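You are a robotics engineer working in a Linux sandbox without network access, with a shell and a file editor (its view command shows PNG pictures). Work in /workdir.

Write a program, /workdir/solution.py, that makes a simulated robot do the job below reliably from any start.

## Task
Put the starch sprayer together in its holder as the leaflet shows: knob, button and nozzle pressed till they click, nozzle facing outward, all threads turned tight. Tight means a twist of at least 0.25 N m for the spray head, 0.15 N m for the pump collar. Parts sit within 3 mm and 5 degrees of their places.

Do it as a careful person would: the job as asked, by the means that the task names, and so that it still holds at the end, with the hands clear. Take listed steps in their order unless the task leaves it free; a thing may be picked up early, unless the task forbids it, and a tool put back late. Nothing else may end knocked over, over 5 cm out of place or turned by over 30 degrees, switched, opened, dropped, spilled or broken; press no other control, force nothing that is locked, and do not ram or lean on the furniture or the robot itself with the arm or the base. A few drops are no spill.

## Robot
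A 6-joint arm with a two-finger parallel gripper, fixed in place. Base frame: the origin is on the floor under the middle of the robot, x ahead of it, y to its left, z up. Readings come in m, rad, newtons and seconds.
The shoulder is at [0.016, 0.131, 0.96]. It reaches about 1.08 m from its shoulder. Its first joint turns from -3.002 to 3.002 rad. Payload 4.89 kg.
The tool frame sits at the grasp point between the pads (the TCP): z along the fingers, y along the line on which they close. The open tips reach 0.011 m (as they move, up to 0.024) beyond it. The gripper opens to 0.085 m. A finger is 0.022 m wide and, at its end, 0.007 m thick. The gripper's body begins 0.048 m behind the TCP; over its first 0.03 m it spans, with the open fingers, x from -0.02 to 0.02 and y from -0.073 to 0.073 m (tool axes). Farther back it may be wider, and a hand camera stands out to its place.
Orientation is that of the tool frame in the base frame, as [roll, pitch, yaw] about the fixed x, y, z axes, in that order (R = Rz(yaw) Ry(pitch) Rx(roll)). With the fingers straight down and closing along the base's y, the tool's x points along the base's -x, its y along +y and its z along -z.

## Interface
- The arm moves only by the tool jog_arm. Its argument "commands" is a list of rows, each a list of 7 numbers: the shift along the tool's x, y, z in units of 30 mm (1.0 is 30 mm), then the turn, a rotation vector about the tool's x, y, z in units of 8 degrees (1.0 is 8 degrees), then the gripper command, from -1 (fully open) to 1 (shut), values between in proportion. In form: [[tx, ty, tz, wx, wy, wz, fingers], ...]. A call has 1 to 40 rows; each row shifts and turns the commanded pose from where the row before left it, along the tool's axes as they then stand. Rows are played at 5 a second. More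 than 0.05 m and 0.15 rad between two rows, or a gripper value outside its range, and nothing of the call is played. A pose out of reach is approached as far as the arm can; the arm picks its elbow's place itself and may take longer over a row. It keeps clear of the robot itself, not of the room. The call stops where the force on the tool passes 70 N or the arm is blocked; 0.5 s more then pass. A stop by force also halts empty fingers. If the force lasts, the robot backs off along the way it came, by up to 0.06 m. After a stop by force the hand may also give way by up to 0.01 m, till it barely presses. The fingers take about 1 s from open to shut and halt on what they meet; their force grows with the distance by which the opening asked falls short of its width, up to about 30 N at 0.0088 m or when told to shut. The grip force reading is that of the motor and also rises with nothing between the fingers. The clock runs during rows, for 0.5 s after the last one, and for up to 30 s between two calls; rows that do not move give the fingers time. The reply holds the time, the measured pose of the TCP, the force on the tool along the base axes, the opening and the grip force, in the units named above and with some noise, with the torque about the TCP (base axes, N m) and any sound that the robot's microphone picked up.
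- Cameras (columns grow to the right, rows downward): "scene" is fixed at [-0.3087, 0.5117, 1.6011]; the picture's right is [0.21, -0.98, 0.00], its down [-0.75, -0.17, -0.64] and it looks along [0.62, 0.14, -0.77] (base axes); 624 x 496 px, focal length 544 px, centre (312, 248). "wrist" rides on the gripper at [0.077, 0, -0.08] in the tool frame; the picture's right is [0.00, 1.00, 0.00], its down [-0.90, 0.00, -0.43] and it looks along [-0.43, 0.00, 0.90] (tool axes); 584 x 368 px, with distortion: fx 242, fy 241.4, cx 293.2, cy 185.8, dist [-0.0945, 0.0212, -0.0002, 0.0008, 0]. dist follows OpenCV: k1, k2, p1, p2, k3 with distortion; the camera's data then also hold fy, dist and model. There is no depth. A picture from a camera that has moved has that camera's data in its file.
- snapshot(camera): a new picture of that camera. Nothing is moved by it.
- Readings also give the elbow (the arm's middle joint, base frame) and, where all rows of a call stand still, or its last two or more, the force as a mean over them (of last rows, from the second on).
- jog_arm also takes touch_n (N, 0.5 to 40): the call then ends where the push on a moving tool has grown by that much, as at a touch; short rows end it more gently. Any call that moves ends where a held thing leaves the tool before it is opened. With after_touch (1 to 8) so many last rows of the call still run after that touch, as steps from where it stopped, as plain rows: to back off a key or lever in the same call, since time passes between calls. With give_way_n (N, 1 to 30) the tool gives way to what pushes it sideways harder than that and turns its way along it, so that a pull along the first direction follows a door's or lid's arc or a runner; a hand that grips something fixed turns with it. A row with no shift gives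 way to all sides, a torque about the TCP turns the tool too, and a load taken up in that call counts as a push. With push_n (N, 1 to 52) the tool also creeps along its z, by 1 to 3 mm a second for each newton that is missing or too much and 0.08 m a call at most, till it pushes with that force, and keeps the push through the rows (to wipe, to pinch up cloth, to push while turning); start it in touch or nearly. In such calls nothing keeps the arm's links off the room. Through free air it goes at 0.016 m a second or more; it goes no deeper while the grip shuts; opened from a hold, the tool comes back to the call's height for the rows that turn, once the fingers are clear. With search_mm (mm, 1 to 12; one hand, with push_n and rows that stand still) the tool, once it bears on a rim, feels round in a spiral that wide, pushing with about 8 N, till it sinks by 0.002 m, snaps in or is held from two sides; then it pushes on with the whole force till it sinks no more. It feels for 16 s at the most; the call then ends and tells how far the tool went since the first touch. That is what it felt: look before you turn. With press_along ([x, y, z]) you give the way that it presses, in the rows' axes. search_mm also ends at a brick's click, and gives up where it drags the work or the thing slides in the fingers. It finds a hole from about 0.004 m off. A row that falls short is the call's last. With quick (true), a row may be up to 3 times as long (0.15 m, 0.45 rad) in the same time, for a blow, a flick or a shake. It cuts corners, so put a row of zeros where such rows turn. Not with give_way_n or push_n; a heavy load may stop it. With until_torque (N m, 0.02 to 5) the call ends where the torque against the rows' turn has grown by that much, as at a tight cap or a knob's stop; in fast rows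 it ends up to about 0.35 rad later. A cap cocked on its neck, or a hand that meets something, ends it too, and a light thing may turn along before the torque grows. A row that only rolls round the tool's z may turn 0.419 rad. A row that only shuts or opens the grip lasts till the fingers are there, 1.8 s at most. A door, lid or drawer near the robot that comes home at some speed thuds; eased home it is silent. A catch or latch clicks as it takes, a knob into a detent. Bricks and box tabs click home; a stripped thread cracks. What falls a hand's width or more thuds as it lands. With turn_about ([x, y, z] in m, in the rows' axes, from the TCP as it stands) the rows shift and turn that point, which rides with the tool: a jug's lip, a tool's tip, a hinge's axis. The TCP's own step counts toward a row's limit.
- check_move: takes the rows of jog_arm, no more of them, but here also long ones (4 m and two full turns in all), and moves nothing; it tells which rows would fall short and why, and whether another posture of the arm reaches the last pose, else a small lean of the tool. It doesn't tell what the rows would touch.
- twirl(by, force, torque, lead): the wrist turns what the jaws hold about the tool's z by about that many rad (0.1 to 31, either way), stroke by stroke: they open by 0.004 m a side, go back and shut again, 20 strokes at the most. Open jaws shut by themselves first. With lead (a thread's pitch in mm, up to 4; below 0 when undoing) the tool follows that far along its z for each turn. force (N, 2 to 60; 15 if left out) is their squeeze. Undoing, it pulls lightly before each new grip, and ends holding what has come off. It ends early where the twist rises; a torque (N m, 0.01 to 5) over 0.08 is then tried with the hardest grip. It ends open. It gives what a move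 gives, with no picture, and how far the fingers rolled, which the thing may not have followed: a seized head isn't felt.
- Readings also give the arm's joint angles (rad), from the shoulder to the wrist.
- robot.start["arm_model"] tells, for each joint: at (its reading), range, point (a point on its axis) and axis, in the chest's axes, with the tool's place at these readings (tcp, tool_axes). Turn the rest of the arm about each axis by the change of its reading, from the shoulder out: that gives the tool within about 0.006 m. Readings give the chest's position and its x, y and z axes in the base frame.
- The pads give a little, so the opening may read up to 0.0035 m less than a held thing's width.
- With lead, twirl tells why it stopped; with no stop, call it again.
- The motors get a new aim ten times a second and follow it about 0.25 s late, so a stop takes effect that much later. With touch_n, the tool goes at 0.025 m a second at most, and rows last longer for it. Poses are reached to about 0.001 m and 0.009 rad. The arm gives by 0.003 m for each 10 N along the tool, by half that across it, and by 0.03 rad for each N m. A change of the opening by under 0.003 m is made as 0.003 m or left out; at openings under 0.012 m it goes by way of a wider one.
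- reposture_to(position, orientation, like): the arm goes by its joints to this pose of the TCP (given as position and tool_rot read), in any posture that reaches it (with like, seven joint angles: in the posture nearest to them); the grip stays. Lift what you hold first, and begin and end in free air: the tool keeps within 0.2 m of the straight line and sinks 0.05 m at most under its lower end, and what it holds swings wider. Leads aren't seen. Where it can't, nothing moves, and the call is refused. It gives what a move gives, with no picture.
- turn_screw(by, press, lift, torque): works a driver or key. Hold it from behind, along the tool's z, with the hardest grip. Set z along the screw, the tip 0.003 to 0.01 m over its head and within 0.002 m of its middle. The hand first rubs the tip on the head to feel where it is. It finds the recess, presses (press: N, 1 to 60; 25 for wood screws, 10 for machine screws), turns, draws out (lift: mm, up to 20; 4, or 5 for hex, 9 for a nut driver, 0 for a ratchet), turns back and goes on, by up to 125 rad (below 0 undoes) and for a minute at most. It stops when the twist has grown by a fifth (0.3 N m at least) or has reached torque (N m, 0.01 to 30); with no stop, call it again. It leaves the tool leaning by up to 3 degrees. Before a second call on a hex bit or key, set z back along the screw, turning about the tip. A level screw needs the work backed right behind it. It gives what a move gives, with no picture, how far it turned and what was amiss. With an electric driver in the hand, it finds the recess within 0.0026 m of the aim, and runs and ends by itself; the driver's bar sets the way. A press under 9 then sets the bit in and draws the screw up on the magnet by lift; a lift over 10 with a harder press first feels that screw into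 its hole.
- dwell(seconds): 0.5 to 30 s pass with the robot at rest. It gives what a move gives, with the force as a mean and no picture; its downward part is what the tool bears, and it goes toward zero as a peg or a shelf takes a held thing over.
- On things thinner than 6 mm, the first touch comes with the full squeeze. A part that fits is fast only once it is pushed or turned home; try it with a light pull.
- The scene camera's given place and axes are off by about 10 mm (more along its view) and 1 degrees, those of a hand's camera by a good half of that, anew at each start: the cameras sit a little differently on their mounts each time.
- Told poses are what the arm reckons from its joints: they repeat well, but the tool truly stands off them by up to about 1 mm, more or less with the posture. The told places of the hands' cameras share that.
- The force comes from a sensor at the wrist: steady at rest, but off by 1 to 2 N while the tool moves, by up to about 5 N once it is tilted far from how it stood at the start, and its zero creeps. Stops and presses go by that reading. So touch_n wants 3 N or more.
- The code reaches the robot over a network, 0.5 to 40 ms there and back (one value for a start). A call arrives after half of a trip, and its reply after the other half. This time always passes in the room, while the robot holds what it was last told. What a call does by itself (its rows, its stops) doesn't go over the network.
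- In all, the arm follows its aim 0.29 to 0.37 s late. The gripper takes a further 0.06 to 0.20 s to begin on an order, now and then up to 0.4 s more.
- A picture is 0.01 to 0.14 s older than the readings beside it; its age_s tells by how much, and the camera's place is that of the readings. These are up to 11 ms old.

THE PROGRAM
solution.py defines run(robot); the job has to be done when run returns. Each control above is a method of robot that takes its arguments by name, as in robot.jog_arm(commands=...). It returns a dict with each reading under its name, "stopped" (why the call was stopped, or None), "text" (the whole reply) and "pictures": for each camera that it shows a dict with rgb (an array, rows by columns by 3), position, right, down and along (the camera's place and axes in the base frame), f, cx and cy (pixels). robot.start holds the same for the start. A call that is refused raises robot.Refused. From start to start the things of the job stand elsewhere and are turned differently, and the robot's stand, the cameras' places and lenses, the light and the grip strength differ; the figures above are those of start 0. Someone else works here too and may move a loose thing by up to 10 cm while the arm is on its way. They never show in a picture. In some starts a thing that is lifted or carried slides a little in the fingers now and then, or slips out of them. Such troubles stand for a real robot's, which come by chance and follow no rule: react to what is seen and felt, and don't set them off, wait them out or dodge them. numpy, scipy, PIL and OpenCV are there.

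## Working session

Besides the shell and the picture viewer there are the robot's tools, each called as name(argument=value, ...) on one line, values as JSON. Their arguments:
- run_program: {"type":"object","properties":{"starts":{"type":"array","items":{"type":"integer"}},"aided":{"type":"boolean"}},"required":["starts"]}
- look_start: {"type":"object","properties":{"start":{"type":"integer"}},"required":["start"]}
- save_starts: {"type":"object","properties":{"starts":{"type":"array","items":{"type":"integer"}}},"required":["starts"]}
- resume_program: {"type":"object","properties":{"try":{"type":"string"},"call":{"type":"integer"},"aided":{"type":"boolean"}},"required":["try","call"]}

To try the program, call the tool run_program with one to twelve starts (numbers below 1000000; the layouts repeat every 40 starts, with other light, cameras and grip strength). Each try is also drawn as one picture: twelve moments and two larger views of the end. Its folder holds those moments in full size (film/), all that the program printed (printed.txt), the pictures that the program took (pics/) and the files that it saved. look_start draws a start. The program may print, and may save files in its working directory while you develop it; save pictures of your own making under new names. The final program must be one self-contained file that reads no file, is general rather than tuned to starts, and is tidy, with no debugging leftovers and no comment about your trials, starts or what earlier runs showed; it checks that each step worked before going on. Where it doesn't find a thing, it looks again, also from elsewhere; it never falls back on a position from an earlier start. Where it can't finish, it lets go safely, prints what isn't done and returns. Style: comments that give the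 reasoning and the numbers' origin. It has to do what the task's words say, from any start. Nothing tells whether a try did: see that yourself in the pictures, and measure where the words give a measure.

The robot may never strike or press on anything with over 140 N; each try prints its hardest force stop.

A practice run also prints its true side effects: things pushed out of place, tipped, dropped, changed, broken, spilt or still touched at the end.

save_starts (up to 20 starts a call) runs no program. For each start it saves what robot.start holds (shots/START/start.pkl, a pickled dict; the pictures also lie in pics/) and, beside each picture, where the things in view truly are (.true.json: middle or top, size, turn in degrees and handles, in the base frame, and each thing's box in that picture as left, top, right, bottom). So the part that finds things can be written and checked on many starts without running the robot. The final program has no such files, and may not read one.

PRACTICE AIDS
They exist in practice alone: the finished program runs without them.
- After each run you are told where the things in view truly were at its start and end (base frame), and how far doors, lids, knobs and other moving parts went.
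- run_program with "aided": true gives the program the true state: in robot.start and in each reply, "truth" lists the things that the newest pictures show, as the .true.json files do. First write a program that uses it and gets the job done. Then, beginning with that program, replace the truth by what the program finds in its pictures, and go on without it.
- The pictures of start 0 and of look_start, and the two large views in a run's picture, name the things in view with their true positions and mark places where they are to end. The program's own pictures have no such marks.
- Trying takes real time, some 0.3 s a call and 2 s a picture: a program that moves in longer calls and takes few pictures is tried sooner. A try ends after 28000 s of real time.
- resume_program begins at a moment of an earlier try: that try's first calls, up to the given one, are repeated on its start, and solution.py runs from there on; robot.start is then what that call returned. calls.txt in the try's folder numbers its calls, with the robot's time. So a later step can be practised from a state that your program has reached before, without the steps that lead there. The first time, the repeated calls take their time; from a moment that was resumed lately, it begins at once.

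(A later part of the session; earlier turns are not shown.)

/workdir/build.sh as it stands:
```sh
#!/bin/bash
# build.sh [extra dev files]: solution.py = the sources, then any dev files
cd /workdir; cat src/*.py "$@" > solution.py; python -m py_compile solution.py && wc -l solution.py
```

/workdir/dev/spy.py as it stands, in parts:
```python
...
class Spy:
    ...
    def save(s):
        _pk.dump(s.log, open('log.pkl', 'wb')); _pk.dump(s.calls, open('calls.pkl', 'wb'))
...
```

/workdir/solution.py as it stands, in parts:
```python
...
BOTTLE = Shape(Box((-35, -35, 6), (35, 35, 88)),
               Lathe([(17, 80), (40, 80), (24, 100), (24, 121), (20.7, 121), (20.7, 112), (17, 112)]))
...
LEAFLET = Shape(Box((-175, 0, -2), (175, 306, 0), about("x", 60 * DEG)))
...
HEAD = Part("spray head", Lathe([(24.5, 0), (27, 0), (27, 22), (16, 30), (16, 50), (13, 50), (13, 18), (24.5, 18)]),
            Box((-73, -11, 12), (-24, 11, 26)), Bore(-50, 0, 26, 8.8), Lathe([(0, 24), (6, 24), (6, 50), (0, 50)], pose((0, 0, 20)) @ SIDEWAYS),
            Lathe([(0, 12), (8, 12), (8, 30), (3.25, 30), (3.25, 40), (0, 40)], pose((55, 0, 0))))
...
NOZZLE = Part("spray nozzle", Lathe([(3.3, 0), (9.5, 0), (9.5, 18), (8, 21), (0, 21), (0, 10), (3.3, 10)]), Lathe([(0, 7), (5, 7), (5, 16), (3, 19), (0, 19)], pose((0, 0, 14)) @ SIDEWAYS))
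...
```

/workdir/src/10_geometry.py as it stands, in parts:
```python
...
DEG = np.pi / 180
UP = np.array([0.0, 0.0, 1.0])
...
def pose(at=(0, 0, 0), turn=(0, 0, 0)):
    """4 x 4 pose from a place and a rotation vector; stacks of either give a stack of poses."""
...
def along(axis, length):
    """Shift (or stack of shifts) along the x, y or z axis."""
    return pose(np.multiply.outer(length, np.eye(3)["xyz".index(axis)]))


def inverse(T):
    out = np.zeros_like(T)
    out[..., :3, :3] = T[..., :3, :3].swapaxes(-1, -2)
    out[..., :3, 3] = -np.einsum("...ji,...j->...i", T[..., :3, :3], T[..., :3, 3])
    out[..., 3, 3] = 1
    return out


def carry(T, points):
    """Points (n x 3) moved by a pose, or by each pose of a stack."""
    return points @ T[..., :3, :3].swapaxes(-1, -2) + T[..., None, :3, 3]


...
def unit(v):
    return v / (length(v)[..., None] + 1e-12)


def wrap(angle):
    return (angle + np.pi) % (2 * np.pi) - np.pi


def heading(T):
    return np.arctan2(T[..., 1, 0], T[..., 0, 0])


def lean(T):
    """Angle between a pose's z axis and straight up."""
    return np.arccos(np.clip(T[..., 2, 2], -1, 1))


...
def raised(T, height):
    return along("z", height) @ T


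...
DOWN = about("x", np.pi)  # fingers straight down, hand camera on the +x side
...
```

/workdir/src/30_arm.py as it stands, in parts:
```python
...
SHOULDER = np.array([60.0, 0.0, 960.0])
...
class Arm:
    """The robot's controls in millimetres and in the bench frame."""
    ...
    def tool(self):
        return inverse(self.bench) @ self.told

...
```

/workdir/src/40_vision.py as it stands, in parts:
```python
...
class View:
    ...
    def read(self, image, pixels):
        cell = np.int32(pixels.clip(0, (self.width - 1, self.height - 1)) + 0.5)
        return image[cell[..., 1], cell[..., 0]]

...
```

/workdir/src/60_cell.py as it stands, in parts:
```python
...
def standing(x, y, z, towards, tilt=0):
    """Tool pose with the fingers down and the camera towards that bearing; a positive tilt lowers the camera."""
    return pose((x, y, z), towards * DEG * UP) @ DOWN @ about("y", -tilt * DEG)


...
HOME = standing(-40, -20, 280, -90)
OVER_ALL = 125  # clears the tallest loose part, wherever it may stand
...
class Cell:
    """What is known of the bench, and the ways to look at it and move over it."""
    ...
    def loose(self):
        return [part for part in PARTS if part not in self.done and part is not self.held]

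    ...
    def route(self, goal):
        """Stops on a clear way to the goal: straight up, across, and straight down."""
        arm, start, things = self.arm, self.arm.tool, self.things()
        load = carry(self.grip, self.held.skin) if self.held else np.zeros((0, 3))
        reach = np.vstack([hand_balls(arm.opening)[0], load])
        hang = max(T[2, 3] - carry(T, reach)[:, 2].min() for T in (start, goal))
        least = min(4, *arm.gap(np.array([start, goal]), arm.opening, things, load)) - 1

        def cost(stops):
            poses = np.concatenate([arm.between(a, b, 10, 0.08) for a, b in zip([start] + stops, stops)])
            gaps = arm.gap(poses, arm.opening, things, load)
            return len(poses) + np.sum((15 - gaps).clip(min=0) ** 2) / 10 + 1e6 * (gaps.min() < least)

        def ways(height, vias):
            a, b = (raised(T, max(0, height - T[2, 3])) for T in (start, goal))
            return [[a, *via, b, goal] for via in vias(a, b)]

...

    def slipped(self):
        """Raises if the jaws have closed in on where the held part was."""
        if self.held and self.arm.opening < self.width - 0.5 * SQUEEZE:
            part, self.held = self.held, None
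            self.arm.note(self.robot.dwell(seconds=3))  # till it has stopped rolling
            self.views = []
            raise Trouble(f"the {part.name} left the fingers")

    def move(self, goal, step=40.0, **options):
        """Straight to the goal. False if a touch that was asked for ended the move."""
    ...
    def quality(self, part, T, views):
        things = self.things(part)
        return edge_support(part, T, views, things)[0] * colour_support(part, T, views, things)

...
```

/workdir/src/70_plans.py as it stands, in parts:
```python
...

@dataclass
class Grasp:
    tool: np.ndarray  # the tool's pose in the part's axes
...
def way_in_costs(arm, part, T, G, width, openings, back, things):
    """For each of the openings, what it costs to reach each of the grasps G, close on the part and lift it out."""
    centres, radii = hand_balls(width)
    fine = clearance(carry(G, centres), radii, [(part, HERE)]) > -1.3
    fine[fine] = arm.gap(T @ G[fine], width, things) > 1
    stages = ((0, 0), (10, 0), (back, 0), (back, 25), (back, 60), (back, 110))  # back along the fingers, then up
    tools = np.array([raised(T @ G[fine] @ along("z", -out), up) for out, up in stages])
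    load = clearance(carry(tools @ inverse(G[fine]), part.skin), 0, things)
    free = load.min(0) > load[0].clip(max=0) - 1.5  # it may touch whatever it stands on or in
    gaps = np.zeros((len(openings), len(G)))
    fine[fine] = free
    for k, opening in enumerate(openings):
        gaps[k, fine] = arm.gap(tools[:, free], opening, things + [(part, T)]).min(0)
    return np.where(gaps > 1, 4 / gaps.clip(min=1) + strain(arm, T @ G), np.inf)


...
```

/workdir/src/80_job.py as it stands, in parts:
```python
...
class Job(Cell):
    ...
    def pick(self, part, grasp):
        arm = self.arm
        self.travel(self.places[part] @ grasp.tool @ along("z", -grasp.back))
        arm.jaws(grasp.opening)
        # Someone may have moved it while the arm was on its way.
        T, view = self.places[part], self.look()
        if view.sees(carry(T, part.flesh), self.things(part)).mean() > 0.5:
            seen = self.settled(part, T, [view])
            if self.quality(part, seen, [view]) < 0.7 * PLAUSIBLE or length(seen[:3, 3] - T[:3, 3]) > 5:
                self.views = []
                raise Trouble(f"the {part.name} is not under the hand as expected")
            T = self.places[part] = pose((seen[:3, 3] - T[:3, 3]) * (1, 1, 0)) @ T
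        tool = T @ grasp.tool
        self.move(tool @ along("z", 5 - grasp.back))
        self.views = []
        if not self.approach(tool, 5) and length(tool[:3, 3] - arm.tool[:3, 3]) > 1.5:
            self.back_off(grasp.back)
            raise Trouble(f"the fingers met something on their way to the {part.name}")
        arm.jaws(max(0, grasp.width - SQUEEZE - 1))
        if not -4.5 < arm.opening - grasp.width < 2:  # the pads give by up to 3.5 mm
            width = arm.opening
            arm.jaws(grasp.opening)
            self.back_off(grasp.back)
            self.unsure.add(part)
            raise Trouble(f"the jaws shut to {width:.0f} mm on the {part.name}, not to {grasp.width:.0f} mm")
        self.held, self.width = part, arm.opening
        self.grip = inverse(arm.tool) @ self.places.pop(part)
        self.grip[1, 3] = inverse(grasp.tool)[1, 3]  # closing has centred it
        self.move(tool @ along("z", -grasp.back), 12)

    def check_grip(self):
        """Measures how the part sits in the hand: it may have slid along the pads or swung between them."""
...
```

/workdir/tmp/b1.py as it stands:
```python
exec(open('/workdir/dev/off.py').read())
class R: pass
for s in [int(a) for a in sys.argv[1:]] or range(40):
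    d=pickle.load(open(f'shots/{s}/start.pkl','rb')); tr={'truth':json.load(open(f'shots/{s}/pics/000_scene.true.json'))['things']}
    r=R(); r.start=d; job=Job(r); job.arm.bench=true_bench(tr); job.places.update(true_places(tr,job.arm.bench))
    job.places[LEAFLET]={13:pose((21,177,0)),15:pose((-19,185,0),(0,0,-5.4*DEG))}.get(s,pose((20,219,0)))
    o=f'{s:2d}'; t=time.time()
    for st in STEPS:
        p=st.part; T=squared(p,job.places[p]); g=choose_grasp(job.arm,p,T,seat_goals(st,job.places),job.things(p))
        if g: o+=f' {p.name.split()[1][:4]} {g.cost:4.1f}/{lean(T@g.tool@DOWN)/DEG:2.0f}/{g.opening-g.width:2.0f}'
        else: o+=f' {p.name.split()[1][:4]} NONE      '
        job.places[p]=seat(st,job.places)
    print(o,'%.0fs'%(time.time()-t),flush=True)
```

```bash
cd /workdir; python - <<'E'
s=open('/workdir/src/70_plans.py').read()
s=s.replace("(back, 25), (back, 60), (back, 110))","(back, 30), (back, LIFT))")
s=s.replace("@dataclass\nclass Grasp:","LIFT = 60  # with the way back along the fingers, enough to draw the plunger out of the rack\n\n\n@dataclass\nclass Grasp:")
open('/workdir/src/70_plans.py','w').write(s)
s=open('/workdir/src/80_job.py').read()
s=s.replace("""        self.move(tool @ along("z", -grasp.back), 12)
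""","""        self.move(tool @ along("z", -grasp.back), 12)
        self.move(raised(tool @ along("z", -grasp.back), LIFT), 20)
""")
open('/workdir/src/80_job.py','w').write(s)
s=open('/workdir/src/60_cell.py').read()
a=s.index('        def ways(height, vias):'); b=s.index('    def slipped')
s=s[:a]+'''        def plain():
            for height in OVER_ALL + hang + np.array([0, 35, 80, 130]):
                a, b = (raised(T, max(0, height - T[2, 3])) for T in (start, goal))
                across = pose(b[:3, 3] - a[:3, 3])
                yield from ([a, *via, b, goal] for via in ([], [across @ a], [inverse(across) @ b], [HOME]))

        def roundabout():  # near the end of its reach the arm can rise only by drawing in
            inward = unit(carry(inverse(arm.bench), SHOULDER[None])[0] * (1, 1, 0))
            for k in range(80):
                a, b = (pose(self.random.choice([0, 40, 90]) * inward + self.random.uniform(0, 180) * UP) @ T
                        for T in (start, goal))
                via = standing(*self.random.uniform((-200, -300, OVER_ALL + hang, -180, -40), (150, 80, 380, 180, 40)))
                yield [a, via, b, goal]

        for ways in (plain, roundabout):
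            options = list(ways())
            costs = [cost(stops) for stops in options]
            if min(costs) < 1e6:
                return options[np.argmin(costs)]
        return None

'''+s[b:]
s=s.replace("np.zeros((0, 3))\n        reach","np.zeros((0, 3))\n        reach")
open('/workdir/src/60_cell.py','w').write(s)
E
export OMP_NUM_THREADS=1 OPENBLAS_NUM_THREADS=1; python tmp/b1.py $(seq 0 19) > tmp/o1.txt & python tmp/b1.py $(seq 20 39) > tmp/o2.txt; wait; cat tmp/o1.txt tmp/o2.txt | sed 's/\/18//g; s/\/ 0//g; s/  */ /g'
```

```text
 0 tube 4.5 ring 5.9/11 head 4.4/10 barr 3.7/10 plun 1.2 coll 4.2/10 knob 2.8/10 butt 1.8 nozz 1.8 6s
 1 tube 4.4 ring 5.7/11 head 4.1/10 barr 2.2 plun 1.1 coll 2.5 knob 1.1 butt 1.6 nozz 1.6 4s
 2 tube 4.5 ring 5.8/11 head 3.0 barr 2.3 plun 1.2 coll 4.1/10 knob 1.2 butt 4.7/10 nozz 5.0/20 8s
 3 tube 4.3 ring 5.7/11 head 2.8 barr 2.2 plun 1.0 coll 2.5 knob 1.1 butt 4.5/20 nozz 5.9/30 8s
 4 tube 4.4 ring 5.8/11 head 2.9 barr 2.2 plun 1.1 coll 2.5 knob 2.7/10 butt 5.8/10 nozz 1.7 4s
 5 tube 4.3 ring 5.7/11 head 2.7 barr 2.1 plun 1.0 coll 6.3/30 knob 1.1 butt 1.5 nozz 1.6 5s
 6 tube 4.3 ring 5.7/11 head 2.8 barr 2.2 plun 1.1 coll 2.5 knob 1.1 butt 1.7 nozz 2.4 3s
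 7 tube 4.4 ring 5.8/11 head 2.8 barr 2.2 plun 1.1 coll 2.5 knob 3.7/20 butt 1.6 nozz 1.6 3s
 8 tube 6.5/10 ring 5.7/11 head 3.0 barr 2.2 plun 1.1 coll 2.5 knob 1.1 butt 9.5/10 nozz 1.6 7s
 9 tube 4.3 ring 5.7/11 head 2.8 barr 2.2 plun 1.1 coll 2.5 knob 1.1 butt 1.6 nozz 2.7/ 6 3s
10 tube 4.4 ring 5.8/11 head 4.4/10 barr 2.2 plun 1.1 coll 3.5 knob 1.2 butt 1.7 nozz 4.5/20 4s
11 tube 4.4 ring 5.8/11 head 4.2/10 barr 3.6/10 plun 1.1 coll 2.5 knob 1.2 butt 1.6 nozz 1.6 4s
12 tube 4.4 ring 5.8/11 head 2.8 barr 3.6/10 plun 1.1 coll 6.4/30 knob 1.2 butt 4.4/20 nozz 3.8/10 7s
13 tube 4.3 ring 5.7/11 head 2.9 barr 2.2 plun 1.0 coll 2.5 knob 1.1 butt 1.6 nozz 1.7 3s
14 tube 4.4 ring 5.8/11 head 2.9 barr 2.3 plun 1.1 coll NONE knob 3.3/10 butt 1.6 nozz 1.7 13s
15 tube 4.4 ring 5.8/11 head 2.8 barr 2.2 plun 1.1 coll 2.5 knob 2.7/10 butt 2.8/11 nozz 1.6 4s
16 tube 4.4 ring 5.8/11 head 2.9 barr 2.3 plun 1.1 coll 8.8/30/ 6 knob 1.2 butt 1.7 nozz 8.3 9s
17 tube 4.4 ring 5.8/11 head 2.8 barr 2.2 plun 1.1 coll 4.2/10 knob 1.2 butt 1.7 nozz 1.6 4s
18 tube 4.4 ring 5.7/11 head 2.8 barr 2.2 plun 1.1 coll 4.0/10 knob 1.1 butt 1.7 nozz 3.2/11 4s
19 tube 4.4 ring 5.8/11 head 2.8 barr 2.2 plun 1.1 coll 2.5 knob 1.2 butt 3.5/10 nozz 5.0/10/11 7s
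20 tube 4.3 ring 5.7/11 head 2.8 barr 2.2 plun 1.0 coll 3.3 knob 1.1 butt 3.3/10 nozz 1.6 5s
21 tube 6.0/10 ring 5.7/11 head 4.9/20 barr 2.2 plun 2.2 coll 2.5 knob 1.2 butt 3.2/10 nozz 4.6/20 6s
22 tube 4.5 ring 5.9/11 head 4.4/10 barr 2.3 plun 1.2 coll 2.6 knob 1.3 butt 3.8/10 nozz 2.5/11 5s
23 tube 4.5 ring 5.9/11 head 2.9 barr 2.3 plun 1.2 coll 2.6 knob 1.3 butt 1.9 nozz 3.7/10 4s
24 tube 4.4 ring 5.8/11 head 4.5/10 barr 3.6/10 plun 1.1 coll 2.6 knob 1.2 butt 1.7 nozz 1.7 4s
25 tube 4.3 ring 5.7/11 head 2.8 barr 2.2 plun 1.1 coll 4.9/20 knob 1.1 butt 2.2 nozz 1.6 4s
26 tube 4.5 ring 5.9/11 head 4.4/10 barr 2.4 plun 1.3 coll 2.7 knob 1.3 butt 1.9 nozz 9.9/30 9s
27 tube 7.1/20 ring 5.8/11 head 2.9 barr 2.3 plun 1.2 coll 2.6 knob 1.2 butt 1.7 nozz 1.7 4s
28 tube 4.4 ring 5.7/11 head 2.8 barr 2.2 plun 1.1 coll 4.9/20 knob 1.2 butt 1.5 nozz 1.6 4s
29 tube 4.3 ring 5.7/11 head 2.8 barr 2.1 plun 1.0 coll 4.0/10 knob 1.1 butt 1.6 nozz 1.8/11 3s
30 tube 4.3 ring 5.7/11 head 2.9 barr 2.2 plun 1.0 coll 2.5 knob 3.7/20 butt 1.5 nozz 1.8 4s
31 tube 4.4 ring 5.8/11 head 4.7/10 barr 2.2 plun 1.1 coll 2.5 knob 1.2 butt 1.7 nozz 4.8/20 4s
32 tube 4.4 ring 5.8/11 head 2.8 barr 2.2 plun 1.1 coll 2.5 knob 2.7/10 butt 3.3/10 nozz 2.0/11 4s
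33 tube 6.0/10 ring 5.8/11 head 4.2/10 barr 2.3 plun 1.1 coll 5.0/20 knob 1.2 butt 1.7 nozz 1.8 7s
34 tube 4.4 ring 5.8/11 head 2.8 barr 2.2 plun 1.1 coll 2.5 knob 3.7/10 butt 1.7 nozz 6.7/20 7s
35 tube 4.3 ring 5.7/11 head 2.7 barr 2.1 plun 1.0 coll 4.9/20 knob 1.1 butt 3.2 nozz 3.5 4s
36 tube 4.5 ring 5.8/11 head 3.0 barr 2.3 plun 1.2 coll 2.6 knob 2.8/10 butt 1.8 nozz 1.7 4s
37 tube 4.3 ring 5.6/11 head 4.2/10 barr 2.1 plun 1.0 coll 2.4 knob 1.0 butt 1.5 nozz 1.5 3s
38 tube 4.3 ring 5.7/11 head 4.1/10 barr 2.2 plun 1.0 coll 2.4 knob 3.6/20 butt 2.1 nozz 1.6 4s
39 tube 4.3 ring 5.7/11 head 4.1/10 barr 2.1 plun 1.0 coll 2.4 knob 1.1 butt 1.5 nozz 5.0/20 4s
```

```bash
cd /workdir; cat > dev/y1.py <<'E'
_LOG = open('dev.txt', 'w')
def _v(T): return ' '.join('%.1f' % x for x in np.r_[T[:3, 3], Rotation.from_matrix(T[:3, :3]).as_rotvec() / DEG])
def dlog(job, *a): print('[%d %.0fs cpu%.0f]' % (job.robot.n, job.robot.last.get('time_s', 0), _tm.process_time()), *a, file=_LOG, flush=True)
def _truth(job, part):
    for e in job.robot.log[::-1][:3]:
        t = {t['name']: t for t in e['truth'] or []}.get(part if isinstance(part, str) else part.name)
        if t and 'tilt' in t:
            c = carry(inverse(job.arm.bench), 1000 * np.array([t['centre']]))[0]
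            return c, t
    return None, None
def _vs(job, part, T):
    c, t = _truth(job, part)
    if c is None: return ''
    mid = part.middle + (dict([(HEAD, -5.5), (NOZZLE, 4.5)]).get(part, 0) - part.middle[0], 0, 0)
    return '| minus truth %s tilt %.0f/%s yaw %.0f/%.0f' % ((carry(T, mid[None])[0] - c).round(1), lean(T) / DEG, t['tilt'], heading(T) / DEG, wrap(t['yaw'] * DEG - heading(job.arm.bench)) / DEG)
def _wrap(cls, name, before=None, after=None):
    f = getattr(cls, name)
    def g(self, *a, **k):
        old = self.robot.tag; self.robot.tag = name + ' ' + ' '.join(getattr(getattr(x, 'part', x), 'name', '') for x in a[:1]) if name not in ('push',) else old
        if before: before(self, *a)
        try: r = f(self, *a, **k)
        except Trouble as t: dlog(self, name, 'TROUBLE', t); raise
        finally: self.robot.tag = old
        if after: after(self, r, *a)
        return r
    setattr(cls, name, g)
_wrap(Cell, 'find_the_bench', None, lambda j, r: dlog(j, 'bench', _v(j.arm.bench)))
_wrap(Cell, 'calibrate', None, lambda j, r: dlog(j, 'calibrated', _v(j.arm.bench), 'mount', _v(j.mount), 'leaflet', _v(j.places[LEAFLET]), 'gain', j.gain.round(2)))
_wrap(Cell, 'take_stock', None, lambda j, r, *a: dlog(j, 'stock', len(j.views), *['%s:%s' % (p.name.split()[1], (j.places[p][:3, 3].round(), round(lean(j.places[p]) / DEG)) if p in j.places else 'LOST') for p in j.loose()]))
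_wrap(Cell, 'track_bottle', None, lambda j, r, *a: dlog(j, '  bottle', _v(j.places[BOTTLE]), 'true', _truth(j, 'starch bottle')[0], *(['head', _v(j.places[HEAD])] if HEAD in j.done else [])))
_wrap(Cell, 'inspect', None, lambda j, r, p: dlog(j, 'inspect', p.name, _v(j.places[p]), 'q %.2f' % j.quality(p, j.places[p], j.views[-2:]), _vs(j, p, j.places[p])))
_wrap(Job, 'pick', lambda j, p, g: dlog(j, 'pick', p.name, 'tilt %.0f cost %.1f open %.0f w %.0f' % (lean(j.places[p] @ g.tool @ DOWN) / DEG, g.cost, g.opening, g.width)), lambda j, r, p, g: dlog(j, '  held', '%.1f' % j.width))
def _b(j): j._g = j.grip
_wrap(Job, 'check_grip', _b, lambda j, r: dlog(j, '  grip change', (carry(j.grip, j.held.middle[None]) - carry(j._g, j.held.middle[None]))[0].round(1), (Rotation.from_matrix((j.grip @ inverse(j._g))[:3, :3]).as_rotvec() / DEG).round(1), _vs(j, j.held, j.arm.tool @ j.grip)))
_wrap(Job, 'approach', None, lambda j, r, g, s: dlog(j, '  approach', r, (j.arm.tool[:3, 3] - g[:3, 3]).round(1), 'F', j.arm.force.round(1), *(['part', (j.arm.tool @ j.grip)[:3, 3].round(1)] if j.held else [])))
_wrap(Job, 'push', None, lambda j, r, *a: dlog(j, '  push', r, 'F', j.arm.force.round(1), *(['part', (j.arm.tool @ j.grip)[:3, 3].round(1)] if j.held else [])))
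for _n in ('insert', 'screw', 'press', 'restage', 'put_down', 'recover'): _wrap(Job, _n, lambda j, *a, _n=_n: dlog(j, _n), None)
_tw = Arm.twirl
def _twirl(s, **k):
    _tw(s, **k); print('   twirl', s.stopped, s.reply.get('fingers rolled'), s.reply.get('strokes'), s.reply.get('heard'), np.round(s.reply['wrist_torque'], 2), file=_LOG, flush=True)
Arm.twirl = _twirl
_look = Cell.look
def _look2(s):
    v = _look(s); s.robot.log[-1].update(camera=v.camera, tool=v.tool, gain=s.gain, places={getattr(k, 'name', n): T for n, (k, T) in enumerate(s.places.items())}, held=s.held and s.held.name, grip=s.grip); return v
Cell.look = _look2
_run = run
def run(robot):
    robot = Spy(robot)
    try: _run(robot)
    finally: robot.save(); print('cpu %.0f s, %d calls, %d pictures' % (_tm.process_time(), robot.n, len(robot.log)))
E
./build.sh dev/spy.py dev/y1.py
```

```text
1672 solution.py
```

run_program(starts=[46,49,53], aided=true)

```text
start 46: the program crashed; ended at 88 s after 64 calls; force stops 0; side effects: sp dip is still touched; picture: runs/018_start46/film.png
truly, at the start (base frame, m): dip tube middle [0.391, 0.3, 0.791], turned -102.0 degrees; sealing ring middle [0.66, 0.162, 0.756], turned -44.0 degrees; pump barrel middle [0.434, 0.467, 0.785], turned -7.0 degrees; pump plunger middle [0.619, 0.485, 0.8], turned -45.0 degrees; spray head middle [0.8, 0.298, 0.765], turned 104.0 degrees; pump collar middle [0.583, 0.094, 0.749], turned 0.0 degrees; pump knob middle [0.739, 0.199, 0.75], turned 31.0 degrees; thumb button middle [0.556, 0.231, 0.749], turned -64.0 degrees; spray nozzle middle [0.778, 0.159, 0.75], turned -166.0 degrees; starch bottle middle [0.64, 0.294, 0.803], turned -45.0 degrees
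truly, at the end (base frame, m): dip tube middle [0.64, 0.295, 0.928], turned -117.0 degrees; sealing ring middle [0.66, 0.162, 0.756], turned -44.0 degrees; pump barrel middle [0.434, 0.467, 0.785], turned -7.0 degrees; pump plunger middle [0.619, 0.485, 0.8], turned -45.0 degrees; spray head middle [0.8, 0.298, 0.765], turned 104.0 degrees; pump collar middle [0.583, 0.094, 0.749], turned 0.0 degrees; pump knob middle [0.739, 0.199, 0.75], turned 31.0 degrees; thumb button middle [0.556, 0.231, 0.749], turned -64.0 degrees; spray nozzle middle [0.778, 0.159, 0.75], turned -166.0 degrees; starch bottle middle [0.64, 0.294, 0.803], turned -45.0 degrees; leaflet middle [0.84, 0.524, 0.873], turned -46.0 degrees; blue plug middle [0.492, 0.535, 0.746], turned -45.0 degrees; brown plug middle [0.445, 0.581, 0.746], turned -45.0 degrees
cpu 18 s, 64 calls, 18 pictures
Traceback (most recent call last):
  File "solution.py", line 1671, in run
    try: _run(robot)
         ~~~~^^^^^^^
  File "solution.py", line 1582, in run
    job.assemble()
    ~~~~~~~~~~~~^^
  File "solution.py", line 1568, in assemble
    self.fit_part(step)
    ~~~~~~~~~~~~~^^^^^^
  File "solution.py", line 1553, in fit_part
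    if self.advance(step):
       ~~~~~~~~~~~~^^^^^^
  File "solution.py", line 1527, in advance
    self.insert(step)
    ~~~~~~~~~~~^^^^^^
  File "solution.py", line 1643, in g
    try: r = f(self, *a, **k)
             ~^^^^^^^^^^^^^^^
  File "solution.py", line 1441, in insert
    tool, opening = self.over(seat_goals(step, self.places))
                    ~~~~~~~~~^^^^^^^^^^^^^^^^^^^^^^^^^^^^^^^
  File "solution.py", line 1378, in over
    self.check_grip()
    ~~~~~~~~~~~~~~~^^
  File "solution.py", line 1643, in g
    try: r = f(self, *a, **k)
             ~^^^^^^^^^^^^^^^
  File "solution.py", line 1362, in check_grip
    self.grip = inverse(tool) @ options[slid > plain + 0.06]
                                ~~~~~~~^^^^^^^^^^^^^^^^^^^^^
TypeError: list indices must be integers or slices, not numpy.bool

start 49: the program crashed; ended at 104 s after 63 calls; force stops 0; side effects: sp dip is still touched; picture: runs/018_start49/film.png
truly, at the start (base frame, m): dip tube middle [0.049, 0.857, 0.791], turned -177.0 degrees; sealing ring middle [0.355, 0.625, 0.756], turned 0.0 degrees; pump barrel middle [0.273, 0.836, 0.785], turned -53.0 degrees; pump plunger middle [0.095, 0.83, 0.8], turned 0.0 degrees; spray head middle [0.39, 0.767, 0.765], turned -7.0 degrees; pump collar middle [0.187, 0.816, 0.749], turned -1.0 degrees; pump knob middle [0.309, 0.52, 0.75], turned 72.0 degrees; thumb button middle [0.195, 0.886, 0.749], turned -37.0 degrees; spray nozzle middle [0.144, 0.604, 0.75], turned 128.0 degrees
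truly, at the end (base frame, m): dip tube middle [0.243, 0.71, 0.927], turned 153.0 degrees; sealing ring middle [0.355, 0.625, 0.756], turned 0.0 degrees; pump barrel middle [0.273, 0.836, 0.785], turned -53.0 degrees; pump plunger middle [0.095, 0.83, 0.8], turned 0.0 degrees; spray head middle [0.39, 0.767, 0.765], turned -7.0 degrees; pump collar middle [0.187, 0.816, 0.749], turned -1.0 degrees; pump knob middle [0.309, 0.52, 0.75], turned 72.0 degrees; thumb button middle [0.195, 0.886, 0.749], turned -37.0 degrees; spray nozzle middle [0.144, 0.604, 0.75], turned 128.0 degrees; starch bottle middle [0.245, 0.71, 0.803], turned 0.0 degrees; leaflet middle [0.265, 1.029, 0.873], turned 0.0 degrees; blue plug middle [-0.03, 0.776, 0.746], turned 0.0 degrees; brown plug middle [-0.096, 0.776, 0.746], turned 0.0 degrees
cpu 23 s, 63 calls, 18 pictures
Traceback (most recent call last):
  File "solution.py", line 1671, in run
    try: _run(robot)
         ~~~~^^^^^^^
  File "solution.py", line 1582, in run
    job.assemble()
    ~~~~~~~~~~~~^^
  File "solution.py", line 1568, in assemble
    self.fit_part(step)
    ~~~~~~~~~~~~~^^^^^^
  File "solution.py", line 1553, in fit_part
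    if self.advance(step):
       ~~~~~~~~~~~~^^^^^^
  File "solution.py", line 1527, in advance
    self.insert(step)
    ~~~~~~~~~~~^^^^^^
  File "solution.py", line 1643, in g
    try: r = f(self, *a, **k)
             ~^^^^^^^^^^^^^^^
  File "solution.py", line 1441, in insert
    tool, opening = self.over(seat_goals(step, self.places))
                    ~~~~~~~~~^^^^^^^^^^^^^^^^^^^^^^^^^^^^^^^
  File "solution.py", line 1378, in over
    self.check_grip()
    ~~~~~~~~~~~~~~~^^
  File "solution.py", line 1643, in g
    try: r = f(self, *a, **k)
             ~^^^^^^^^^^^^^^^
  File "solution.py", line 1362, in check_grip
    self.grip = inverse(tool) @ options[slid > plain + 0.06]
                                ~~~~~~~^^^^^^^^^^^^^^^^^^^^^
TypeError: list indices must be integers or slices, not numpy.bool

start 53: the program crashed; ended at 93 s after 64 calls; force stops 0; side effects: sp dip is still touched; picture: runs/018_start53/film.png
truly, at the start (base frame, m): dip tube middle [0.443, 0.425, 0.791], turned -127.0 degrees; sealing ring middle [0.702, 0.196, 0.756], turned -46.0 degrees; pump barrel middle [0.58, 0.513, 0.785], turned 3.0 degrees; pump plunger middle [0.654, 0.52, 0.8], turned -45.0 degrees; spray head middle [0.72, 0.408, 0.765], turned 135.0 degrees; pump collar middle [0.86, 0.304, 0.749], turned -16.0 degrees; pump knob middle [0.569, 0.152, 0.75], turned 120.0 degrees; thumb button middle [0.772, 0.197, 0.749], turned -126.0 degrees; spray nozzle middle [0.569, 0.255, 0.75], turned 155.0 degrees; starch bottle middle [0.675, 0.329, 0.803], turned -45.0 degrees
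truly, at the end (base frame, m): dip tube middle [0.676, 0.327, 0.928], turned -142.0 degrees; sealing ring middle [0.702, 0.196, 0.756], turned -46.0 degrees; pump barrel middle [0.58, 0.513, 0.785], turned 3.0 degrees; pump plunger middle [0.654, 0.52, 0.8], turned -45.0 degrees; spray head middle [0.72, 0.408, 0.765], turned 135.0 degrees; pump knob middle [0.569, 0.152, 0.75], turned 120.0 degrees; thumb button middle [0.772, 0.197, 0.749], turned -126.0 degrees; spray nozzle middle [0.569, 0.255, 0.75], turned 155.0 degrees; starch bottle middle [0.675, 0.329, 0.803], turned -45.0 degrees; leaflet middle [0.886, 0.509, 0.873], turned -46.0 degrees; blue plug middle [0.527, 0.57, 0.746], turned -45.0 degrees; brown plug middle [0.481, 0.616, 0.746], turned -45.0 degrees
cpu 22 s, 64 calls, 18 pictures
Traceback (most recent call last):
  File "solution.py", line 1671, in run
    try: _run(robot)
         ~~~~^^^^^^^
  File "solution.py", line 1582, in run
    job.assemble()
    ~~~~~~~~~~~~^^
  File "solution.py", line 1568, in assemble
    self.fit_part(step)
    ~~~~~~~~~~~~~^^^^^^
  File "solution.py", line 1553, in fit_part
    if self.advance(step):
       ~~~~~~~~~~~~^^^^^^
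  File "solution.py", line 1527, in advance
    self.insert(step)
    ~~~~~~~~~~~^^^^^^
  File "solution.py", line 1643, in g
    try: r = f(self, *a, **k)
             ~^^^^^^^^^^^^^^^
  File "solution.py", line 1441, in insert
    tool, opening = self.over(seat_goals(step, self.places))
                    ~~~~~~~~~^^^^^^^^^^^^^^^^^^^^^^^^^^^^^^^
  File "solution.py", line 1378, in over
    self.check_grip()
    ~~~~~~~~~~~~~~~^^
  File "solution.py", line 1643, in g
    try: r = f(self, *a, **k)
             ~^^^^^^^^^^^^^^^
  File "solution.py", line 1362, in check_grip
    self.grip = inverse(tool) @ options[slid > plain + 0.06]
                                ~~~~~~~^^^^^^^^^^^^^^^^^^^^^
TypeError: list indices must be integers or slices, not numpy.bool
```

```bash
cd /workdir; sed -i 's/options\[slid > plain + 0.06\]/options[int(slid > plain + 0.06)]/' src/80_job.py
python - <<'E'
s=open('/workdir/dev/y1.py').read()
s=s.replace("    try: _run(robot)\n","    try: _run(robot)\n    except Exception as e:\n        import traceback; traceback.print_exc(file=_LOG); _LOG.flush(); print('CRASH', repr(e))\n")
open('/workdir/dev/y1.py','w').write(s)
E
./build.sh dev/spy.py dev/y1.py; cat runs/018_start46/dev.txt | cut -c1-420
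```

```text
1674 solution.py
[5 10s cpu3] bench 633.3 292.5 740.0 0.0 0.0 -44.9
[33 45s cpu10] calibrated 639.3 293.9 740.8 0.0 0.0 -45.0 mount -3.7 2.1 6.6 -0.3 0.0 0.2 leaflet 85.1 203.0 0.0 -0.0 0.0 -0.9 gain [1.11 0.93 0.91]
[33 45s cpu16] stock 9 tube:(array([-181., -171.,   -0.]), 0) ring:(array([107., -79.,  13.]), 0) head:(array([106., 120.,   0.]), 0) barrel:(array([-268.,  -23.,    0.]), 0) plunger:(array([-150.,  120.,    6.]), 0) collar:(array([ 101., -182.,    0.]), 0) knob:(array([137.,   3.,   0.]), 0) button:(array([ -15., -103.,   -0.]), 0) nozzle:(array([195.,   7.,   0.]), 0)
[40 62s cpu16]   bottle -0.4 0.2 0.1 -0.0 -0.1 0.0 true [ 0.41208204  0.50967875 62.23014663]
[50 71s cpu17] inspect dip tube -181.4 -171.2 -0.0 -0.0 0.0 -130.2 q 0.37 | minus truth [-1.4  0.   1.3] tilt 0/0 yaw -130/-57
[50 71s cpu18] pick dip tube tilt 0 cost 4.3 open 58 w 40
[57 79s cpu18]   approach True [ 0.2 -0.1 -0.2] F [ 0.2 -0.2  0.4]
[60 84s cpu18]   held 38.8
[60 84s cpu18] insert
```

run_program(starts=[46,49], aided=true)

```text
start 46: the program ran to its end; ended at 1001 s after 638 calls; force stops 1, the hardest at 70 N; side effects: none; picture: runs/019_start46/film.png
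truly, at the start (base frame, m): dip tube middle [0.391, 0.3, 0.791], turned -102.0 degrees; sealing ring middle [0.66, 0.162, 0.756], turned -44.0 degrees; pump barrel middle [0.434, 0.467, 0.785], turned -7.0 degrees; pump plunger middle [0.619, 0.485, 0.8], turned -45.0 degrees; spray head middle [0.8, 0.298, 0.765], turned 104.0 degrees; pump collar middle [0.583, 0.094, 0.749], turned 0.0 degrees; pump knob middle [0.739, 0.199, 0.75], turned 31.0 degrees; thumb button middle [0.556, 0.231, 0.749], turned -64.0 degrees; spray nozzle middle [0.778, 0.159, 0.75], turned -166.0 degrees; starch bottle middle [0.64, 0.294, 0.803], turned -45.0 degrees
truly, at the end (base frame, m): dip tube middle [0.639, 0.294, 0.803], turned 149.0 degrees; pump barrel middle [0.44, 0.199, 0.753], turned 137.0 degrees; pump plunger middle [0.619, 0.485, 0.8], turned -45.0 degrees; spray head middle [0.643, 0.29, 0.867], turned 133.0 degrees; pump collar middle [0.583, 0.094, 0.749], turned 0.0 degrees; pump knob middle [0.739, 0.199, 0.75], turned 31.0 degrees; thumb button middle [0.556, 0.231, 0.749], turned -64.0 degrees; spray nozzle middle [0.778, 0.159, 0.75], turned -166.0 degrees; starch bottle middle [0.64, 0.294, 0.803], turned -45.0 degrees; blue plug middle [0.492, 0.535, 0.746], turned -45.0 degrees; leaflet middle [0.861, 0.54, 0.873], turned -49.0 degrees; brown plug middle [0.445, 0.581, 0.746], turned -45.0 degrees; brown lead middle [0.37, 0.554, 0.743]
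the dip tube left the fingers
moving the dip tube to a free spot
the dip tube is fitted
the sealing ring is fitted
the spray head left the fingers
the spray head is fitted
moving the pump barrel to a free spot
as it sits in the hand, the pump barrel can't be put there
the pump barrel is not where it was thought to be
the pump barrel is not where it was thought to be
the pump barrel is not where it was thought to be
the pump barrel is not where it was thought to be
moving the pump barrel to a free spot
the arm stopped: stopped in row 2: the force on the tool passed its limit at 70 N (the readings are from after the stop); the commanded pose is now the measured one
the pump barrel is not where it was thought to be
the pump barrel is not where it was thought to be
the pump barrel is not under the hand as expected
the pump barrel is not where it was thought to be
the pump barrel is not where it was thought to be
the pump barrel is not where it was thought to be
the pump barrel is not where it was thought to be
the pump barrel is not where it was thought to be
the pump barrel is not where it was thought to be
the pump barrel is not where it was thought to be
the pump barrel would not go home
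not done: pump barrel, pump plunger, pump collar, pump knob, thumb button, spray nozzle
cpu 164 s, 638 calls, 126 pictures

start 49: the program ran to its end; ended at 926 s after 495 calls; force stops 0; side effects: none; picture: runs/019_start49/film.png
truly, at the start (base frame, m): dip tube middle [0.049, 0.857, 0.791], turned -177.0 degrees; sealing ring middle [0.355, 0.625, 0.756], turned 0.0 degrees; pump barrel middle [0.273, 0.836, 0.785], turned -53.0 degrees; pump plunger middle [0.095, 0.83, 0.8], turned 0.0 degrees; spray head middle [0.39, 0.767, 0.765], turned -7.0 degrees; pump collar middle [0.187, 0.816, 0.749], turned -1.0 degrees; pump knob middle [0.309, 0.52, 0.75], turned 72.0 degrees; thumb button middle [0.195, 0.886, 0.749], turned -37.0 degrees; spray nozzle middle [0.144, 0.604, 0.75], turned 128.0 degrees
truly, at the end (base frame, m): dip tube middle [0.245, 0.71, 0.803], turned 176.0 degrees; pump barrel middle [0.187, 0.44, 0.753], turned -84.0 degrees; pump plunger middle [0.095, 0.83, 0.8], turned 0.0 degrees; spray head middle [0.24, 0.71, 0.867], turned -3.0 degrees; pump collar middle [0.187, 0.816, 0.749], turned -1.0 degrees; pump knob middle [0.309, 0.52, 0.75], turned 72.0 degrees; thumb button middle [0.195, 0.886, 0.749], turned -37.0 degrees; spray nozzle middle [0.144, 0.604, 0.75], turned 128.0 degrees; starch bottle middle [0.245, 0.71, 0.803], turned 2.0 degrees; blue plug middle [-0.03, 0.776, 0.746], turned 0.0 degrees; leaflet middle [0.265, 1.029, 0.873], turned 0.0 degrees; brown plug middle [-0.096, 0.776, 0.746], turned 0.0 degrees; brown lead middle [-0.13, 0.703, 0.743]
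the dip tube is fitted
the sealing ring is fitted
the spray head is fitted
the pump barrel is not where it was thought to be
moving the pump barrel to a free spot
the pump barrel is not where it was thought to be
the pump barrel is not where it was thought to be
the pump barrel is not where it was thought to be
the pump barrel is not where it was thought to be
the pump barrel is not where it was thought to be
the pump barrel is not where it was thought to be
the pump barrel is not where it was thought to be
the pump barrel is not where it was thought to be
the pump barrel is not where it was thought to be
the pump barrel is not where it was thought to be
the pump barrel is not where it was thought to be
the pump barrel is not where it was thought to be
the pump barrel is not where it was thought to be
the pump barrel is not where it was thought to be
the pump barrel would not go home
not done: pump barrel, pump plunger, pump collar, pump knob, thumb button, spray nozzle
cpu 218 s, 495 calls, 93 pictures
```

```bash
cd /workdir; python - <<'E'
s=open('/workdir/dev/y1.py').read()
s=s.replace("(j.places[p][:3, 3].round(), round(lean(j.places[p]) / DEG))","'%.0f,%.0f,%.0f/%.0f' % (*j.places[p][:3, 3], lean(j.places[p]) / DEG)").replace("_truth(j, 'starch bottle')[0],","np.round(_truth(j, 'starch bottle')[0] if _truth(j, 'starch bottle')[1] else 0, 1),")
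open('/workdir/dev/y1.py','w').write(s)
E
sed 's/array//g; s/  */ /g' runs/019_start46/dev.txt | cut -c1-170 | sed -n '8,75p'; echo;  sed 's/array//g; s/  */ /g' runs/019_start49/dev.txt | cut -c1-170 | sed -n '4,52p'
```

```text
[59 82s cpu16] held 38.8
[59 82s cpu16] insert
[63 91s cpu16] insert TROUBLE the dip tube left the fingers
[63 91s cpu16] recover
[82 114s cpu19] stock 6 tube:(([-19., 85., 13.]), 86) ring:(([107., -79., 13.]), 0) head:(([106., 120., 0.]), 0) barrel:(([-268., -23., 0.]), 0) plunger:(([-150., 120., 6
[97 137s cpu21] inspect dip tube -18.9 85.4 13.0 -20.9 85.1 35.1 q 0.44 | minus truth [ 0.2 -0.3 0.9] tilt 86/86 yaw 98/-59
[97 137s cpu23] restage
[97 137s cpu24] pick dip tube tilt 26 cost 8.0 open 42 w 31
[105 152s cpu24] approach True [-0.2 -0.2 -0.1] F [1.4 1.8 1.5]
[108 156s cpu24] held 30.8
[108 156s cpu24] put_down
[114 166s cpu25] grip change [-0.2 0.1 1.2] [ 0. -2.3 -0.1] | minus truth [ 0.3 0.1 -0.6] tilt 2/0 yaw 120/165
[117 170s cpu25] approach True [-0.2 -0.1 0.5] F [0.1 0.6 1.9] part [ 20. -330.1 -0.5]
[135 193s cpu27] inspect dip tube 18.9 -328.1 -0.0 -0.0 0.0 -59.8 q 0.38 | minus truth [-0.7 0.3 0.6] tilt 0/0 yaw -60/165
[135 193s cpu27] pick dip tube tilt 0 cost 4.5 open 58 w 40
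[142 205s cpu27] approach True [ 0. 0.4 -0.5] F [0.6 0.1 0.5]
[145 209s cpu27] held 39.6
[145 209s cpu27] insert
[149 214s cpu28] grip change [ 0. -0.2 0.7] [ 0.4 0.1 -0. ] | minus truth [-0.8 -0.3 -0.1] tilt 1/0 yaw 30/-165
[154 225s cpu28] approach True [-0.4 1.4 1.5] F [ 0.4 -0.1 -0.2] part [-0.4 2. 25.8]
[163 235s cpu28] bottle 0.4 0.9 0.6 -0.1 -0.1 0.0 true [ 0.64217512 0.46266683 62.8780194 ]
[163 235s cpu28] inspect dip tube 1.3 0.0 12.2 -0.7 -0.9 -0.0 q 0.43 | minus truth [-0.2 0.2 0.8] tilt 1/0 yaw -0/-166
[173 245s cpu29] inspect sealing ring 108.5 -79.1 13.0 -0.0 0.0 -66.4 q 0.56 | minus truth [ 0.4 -0.3 0.1] tilt 0/0 yaw -66/1
[173 245s cpu29] pick sealing ring tilt 0 cost 5.7 open 23 w 12
[181 260s cpu30] approach True [-0. 0.4 0.6] F [0.1 0.1 0. ]
[184 264s cpu30] held 11.2
[184 264s cpu30] insert
[188 267s cpu30] grip change [ 0. 0.1 -0.8] [ 0. -1.1 0. ] | minus truth [-0.6 0.1 0.8] tilt 1/0 yaw 15/17
[193 272s cpu30] approach True [-0.3 -0. -0.5] F [0.4 0.2 0.2] part [ -0. 1. 119.6]
[202 283s cpu30] bottle 0.1 0.4 0.2 -0.1 -0.1 0.0 true [ 0.64217512 0.46266683 62.8780194 ]
[202 283s cpu30] inspect sealing ring -0.9 1.0 115.6 -1.6 2.1 0.0 q 0.63 | minus truth [-0.7 -0.1 1.8] tilt 3/0 yaw -0/21
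[212 294s cpu33] inspect spray head 114.0 126.8 0.0 -0.0 -0.0 134.6 q 0.52 | minus truth [-0.2 0.9 0.1] tilt 0/0 yaw 135/135
[212 294s cpu33] pick spray head tilt 0 cost 2.9 open 50 w 32
[220 308s cpu33] approach True [ 0.3 -0.7 -0.1] F [-0.2 0.8 0.2]
[223 312s cpu33] held 31.2
[223 312s cpu33] insert
[226 319s cpu33] insert TROUBLE the spray head left the fingers
[226 319s cpu33] recover
[245 342s cpu38] stock 6 head:(([132., 131., 0.]), 0) barrel:(([-268., -23., 0.]), 0) plunger:(([-150., 120., 6.]), 0) collar:(([ 101., -182., 0.]), 0) knob:(([138., 3., 
[260 365s cpu41] inspect spray head 131.7 131.1 0.0 -0.0 -0.0 -78.8 q 0.29 | minus truth [-2.3 11. 0.1] tilt 0/0 yaw -79/107
[260 365s cpu41] pick spray head tilt 0 cost 2.7 open 50 w 32
[268 377s cpu41] approach True [-0.1 0. -0.3] F [ 0.3 0.8 -0.2]
[271 382s cpu41] held 30.8
[271 382s cpu41] insert
[275 387s cpu42] grip change [-0.5 0.1 0.1] [-0. -0.3 0.1] | minus truth [-12.2 -2.1 -0.4] tilt 0/0 yaw 5/-168
[280 393s cpu42] approach False [-0.2 -0.1 1. ] F [0.3 0.8 0.2] part [ -0.6 0.5 110.2]
[290 403s cpu42] bottle 0.1 0.4 0.2 -0.1 -0.1 0.0 true [ 0.64217512 0.46266683 62.8780194 ]
[290 403s cpu42] inspect spray head -0.8 0.4 110.6 0.2 0.9 3.6 q 0.30 | minus truth [-12.2 -1.8 0.8] tilt 1/0 yaw 4/-169
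[290 403s cpu42] screw
[294 410s cpu42] approach True [0.1 0.1 0.2] F [ 0.3 0.7 -0.1]
 twirl the twist at the wrist rose to the torque asked for 12.863 7 None [-0.03 0.1 -0.03]
[304 482s cpu43] bottle 0.1 0.4 0.2 -0.1 -0.1 0.0 true [ 0.64217512 0.46266683 62.8780194 ]
[304 482s cpu44] inspect spray head -0.7 -0.1 102.5 0.2 0.3 4.2 q 0.26 | minus truth [-11.7 -0.3 0.7] tilt 0/0 yaw 4/178
[314 494s cpu45] inspect pump barrel -266.9 -24.5 91.1 67.1 -166.8 -3.1 q 0.25 | minus truth [-0.3 -0.4 0.8] tilt 178/0 yaw -136/38
[314 494s cpu45] restage
[314 494s cpu49] pick pump barrel tilt 48 cost 8.9 open 40 w 22
[322 512s cpu49] approach True [-0.5 0.1 0.1] F [-1.2 0.2 0.2]
[325 516s cpu49] held 22.4
[325 516s cpu49] put_down
[330 524s cpu49] grip change [-9.2 -0.1 20. ] [-0. 75.4 0.3] | minus truth [ -3.3 -5.3 -21.5] tilt 14/88 yaw -161/150
[330 524s cpu49] put_down TROUBLE as it sits in the hand, the pump barrel can't be put there
[330 524s cpu49] restage TROUBLE as it sits in the hand, the pump barrel can't be put there
[330 524s cpu49] recover
[330 524s cpu49] put_down
[335 528s cpu50] grip change [-0.2 -0.1 -0.3] [-0. -1.7 -0.1] | minus truth [ -6.3 -10. -18.5] tilt 2/103 yaw -160/153
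[338 532s cpu50] approach True [-0.1 0.2 -0.4] F [2. 3.3 1.7] part [ -40. -249.4 -1.4]
[360 559s cpu52] stock 6 barrel:(([ -88., -251., 10.]), 87) plunger:(([-150., 120., 6.]), 0) collar:(([ 101., -182., 0.]), 0) knob:(([138., 3., 0.]), 0) button:(([ -15., 
[375 582s cpu54] inspect TROUBLE the pump barrel is not where it was thought to be

[39 66s cpu19] bottle -0.4 -0.3 -0.5 0.0 -0.2 -0.0 true [-0.93551797 -0.14919699 62.09904071]
[49 80s cpu20] inspect dip tube -197.0 146.8 -0.0 0.0 0.0 41.1 q 0.37 | minus truth [-0.2 -0.2 1.4] tilt 0/0 yaw 41/-177
[49 80s cpu20] pick dip tube tilt 0 cost 4.4 open 58 w 40
[56 91s cpu20] approach True [-0.6 -0.1 -0.3] F [-0.2 -0.2 0.9]
[59 95s cpu20] held 39.9
[59 95s cpu20] insert
[63 99s cpu21] grip change [-0.7 -0.2 0.5] [-0.4 -0.2 -0. ] | minus truth [-0.7 -0.3 -0.1] tilt 0/1 yaw -15/168
[68 109s cpu21] approach False [ 0.1 -0. 39.6] F [-0.2 0.6 0.7] part [-0.6 -0.9 63.1]
[72 118s cpu21] approach False [ 0.3 0.2 40.3] F [-0.1 -0.2 0.8] part [ 0.9 -0.7 63.8]
[76 128s cpu21] approach False [ 0.2 0. 39.8] F [-0.3 -0.4 0.7] part [-0.1 0.4 63.3]
[80 139s cpu21] approach True [ 0.9 -0.4 1.6] F [ 0.1 -0.2 0.2] part [-0.5 1. 25.1]
[90 151s cpu21] bottle -0.1 -0.3 0.1 0.1 -0.2 -0.0 true [ 0.06374055 -1.14993793 62.09904071]
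[90 151s cpu21] inspect dip tube 0.7 -1.0 11.8 -0.2 -1.1 -0.0 q 0.57 | minus truth [0.7 0.3 1.2] tilt 1/0 yaw -0/174
[101 164s cpu22] inspect sealing ring 109.3 -85.6 13.0 -0.0 -0.0 -33.8 q 0.66 | minus truth [ 0.3 -0.3 0.9] tilt 0/0 yaw -34/-0
[101 164s cpu22] pick sealing ring tilt 0 cost 5.7 open 23 w 12
[109 179s cpu23] approach True [-0.2 0.2 -0.2] F [ 0.4 -0.4 0.3]
[112 183s cpu23] held 10.8
[112 183s cpu23] insert
[116 186s cpu23] grip change [-0.5 0.2 1.1] [ 0.3 -0.6 0. ] | minus truth [ 1. -0.1 -0.4] tilt 0/1 yaw 15/16
[121 192s cpu23] approach True [-0.4 0.2 -0.5] F [-0. -0.2 0.1] part [ -0.7 -0.4 118.6]
[130 204s cpu23] bottle -0.0 0.2 -0.2 0.1 -0.2 -0.0 true [-0.93551797 -0.14919699 62.09904071]
[130 204s cpu23] inspect sealing ring -0.0 -0.1 116.0 -0.1 -2.6 0.0 q 0.60 | minus truth [0.8 0.1 2.9] tilt 3/0 yaw 0/23
[140 215s cpu25] inspect spray head 149.4 56.5 0.0 0.0 -0.0 -7.1 q 0.57 | minus truth [-0.1 0.5 0.9] tilt 0/0 yaw -7/-7
[140 215s cpu25] pick spray head tilt 0 cost 2.8 open 50 w 32
[148 224s cpu26] approach True [-0.1 -0.1 1.1] F [-0.5 -0.1 0.4]
[151 229s cpu26] held 31.2
[151 229s cpu26] insert
[155 233s cpu26] grip change [-0. 0.1 -0.1] [-0. -0.5 -0.2] | minus truth [-0.1 0.5 1.3] tilt 0/0 yaw 5/6
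[160 239s cpu26] approach True [-0.3 0.5 1.8] F [-1.1 -1. 3.7] part [-7.000e-01 1.000e-01 1.106e+02]
[171 250s cpu26] bottle -0.0 0.2 -0.2 0.1 -0.2 -0.0 true [-0.93551797 -0.14919699 62.09904071]
[171 250s cpu26] inspect spray head -1.2 -0.3 109.9 0.2 -0.0 5.1 q 0.57 | minus truth [0.3 0.3 0.8] tilt 0/0 yaw 5/5
[171 250s cpu26] screw
[177 258s cpu26] approach True [0.1 0.2 0.2] F [-0.7 0. 0.6]
 twirl the twist at the wrist rose to the torque asked for 13.177 7 None [ 0.06 -0.04 0.01]
[187 333s cpu27] bottle -0.0 0.2 -0.2 0.1 -0.2 -0.0 true [-0.93551797 -0.14919699 62.09904071]
[187 333s cpu27] inspect spray head -0.7 0.1 102.0 0.4 0.1 5.4 q 0.31 | minus truth [-0.2 -0.4 0.9] tilt 0/0 yaw 5/-3
[197 343s cpu28] inspect TROUBLE the pump barrel is not where it was thought to be
[197 343s cpu28] recover
[197 343s cpu32] stock 6 barrel:(([ 27., 125., 90.]), 179) plunger:(([226., 233., 15.]), 75) collar:(([-58., 107., 0.]), 0) knob:(([ 64., -190., -0.]), 0) button:(([-50.,
[213 369s cpu33] inspect pump barrel 27.3 124.9 90.1 -178.2 20.8 0.3 q 0.28 | minus truth [ 0.1 -0.5 0.5] tilt 179/0 yaw -13/-53
[213 369s cpu33] restage
[213 369s cpu38] pick pump barrel tilt 50 cost 9.1 open 40 w 22
[222 388s cpu39] approach True [ 0. 0.1 -0.3] F [ 0. 2.6 -1.1]
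[225 392s cpu39] held 22.5
[225 392s cpu39] put_down
[231 403s cpu40] grip change [-0. -0. -0.] [ 0.1 -1.4 0.1] | minus truth [-0.9 0.3 3.3] tilt 89/89 yaw 94/-88
[234 408s cpu40] approach False [-0.1 -0.3 1. ] F [-0.1 -2.1 -0.1] part [ -14.5 -270. 15. ]
[252 430s cpu41] inspect TROUBLE the pump barrel is not where it was thought to be
[252 430s cpu41] recover
```

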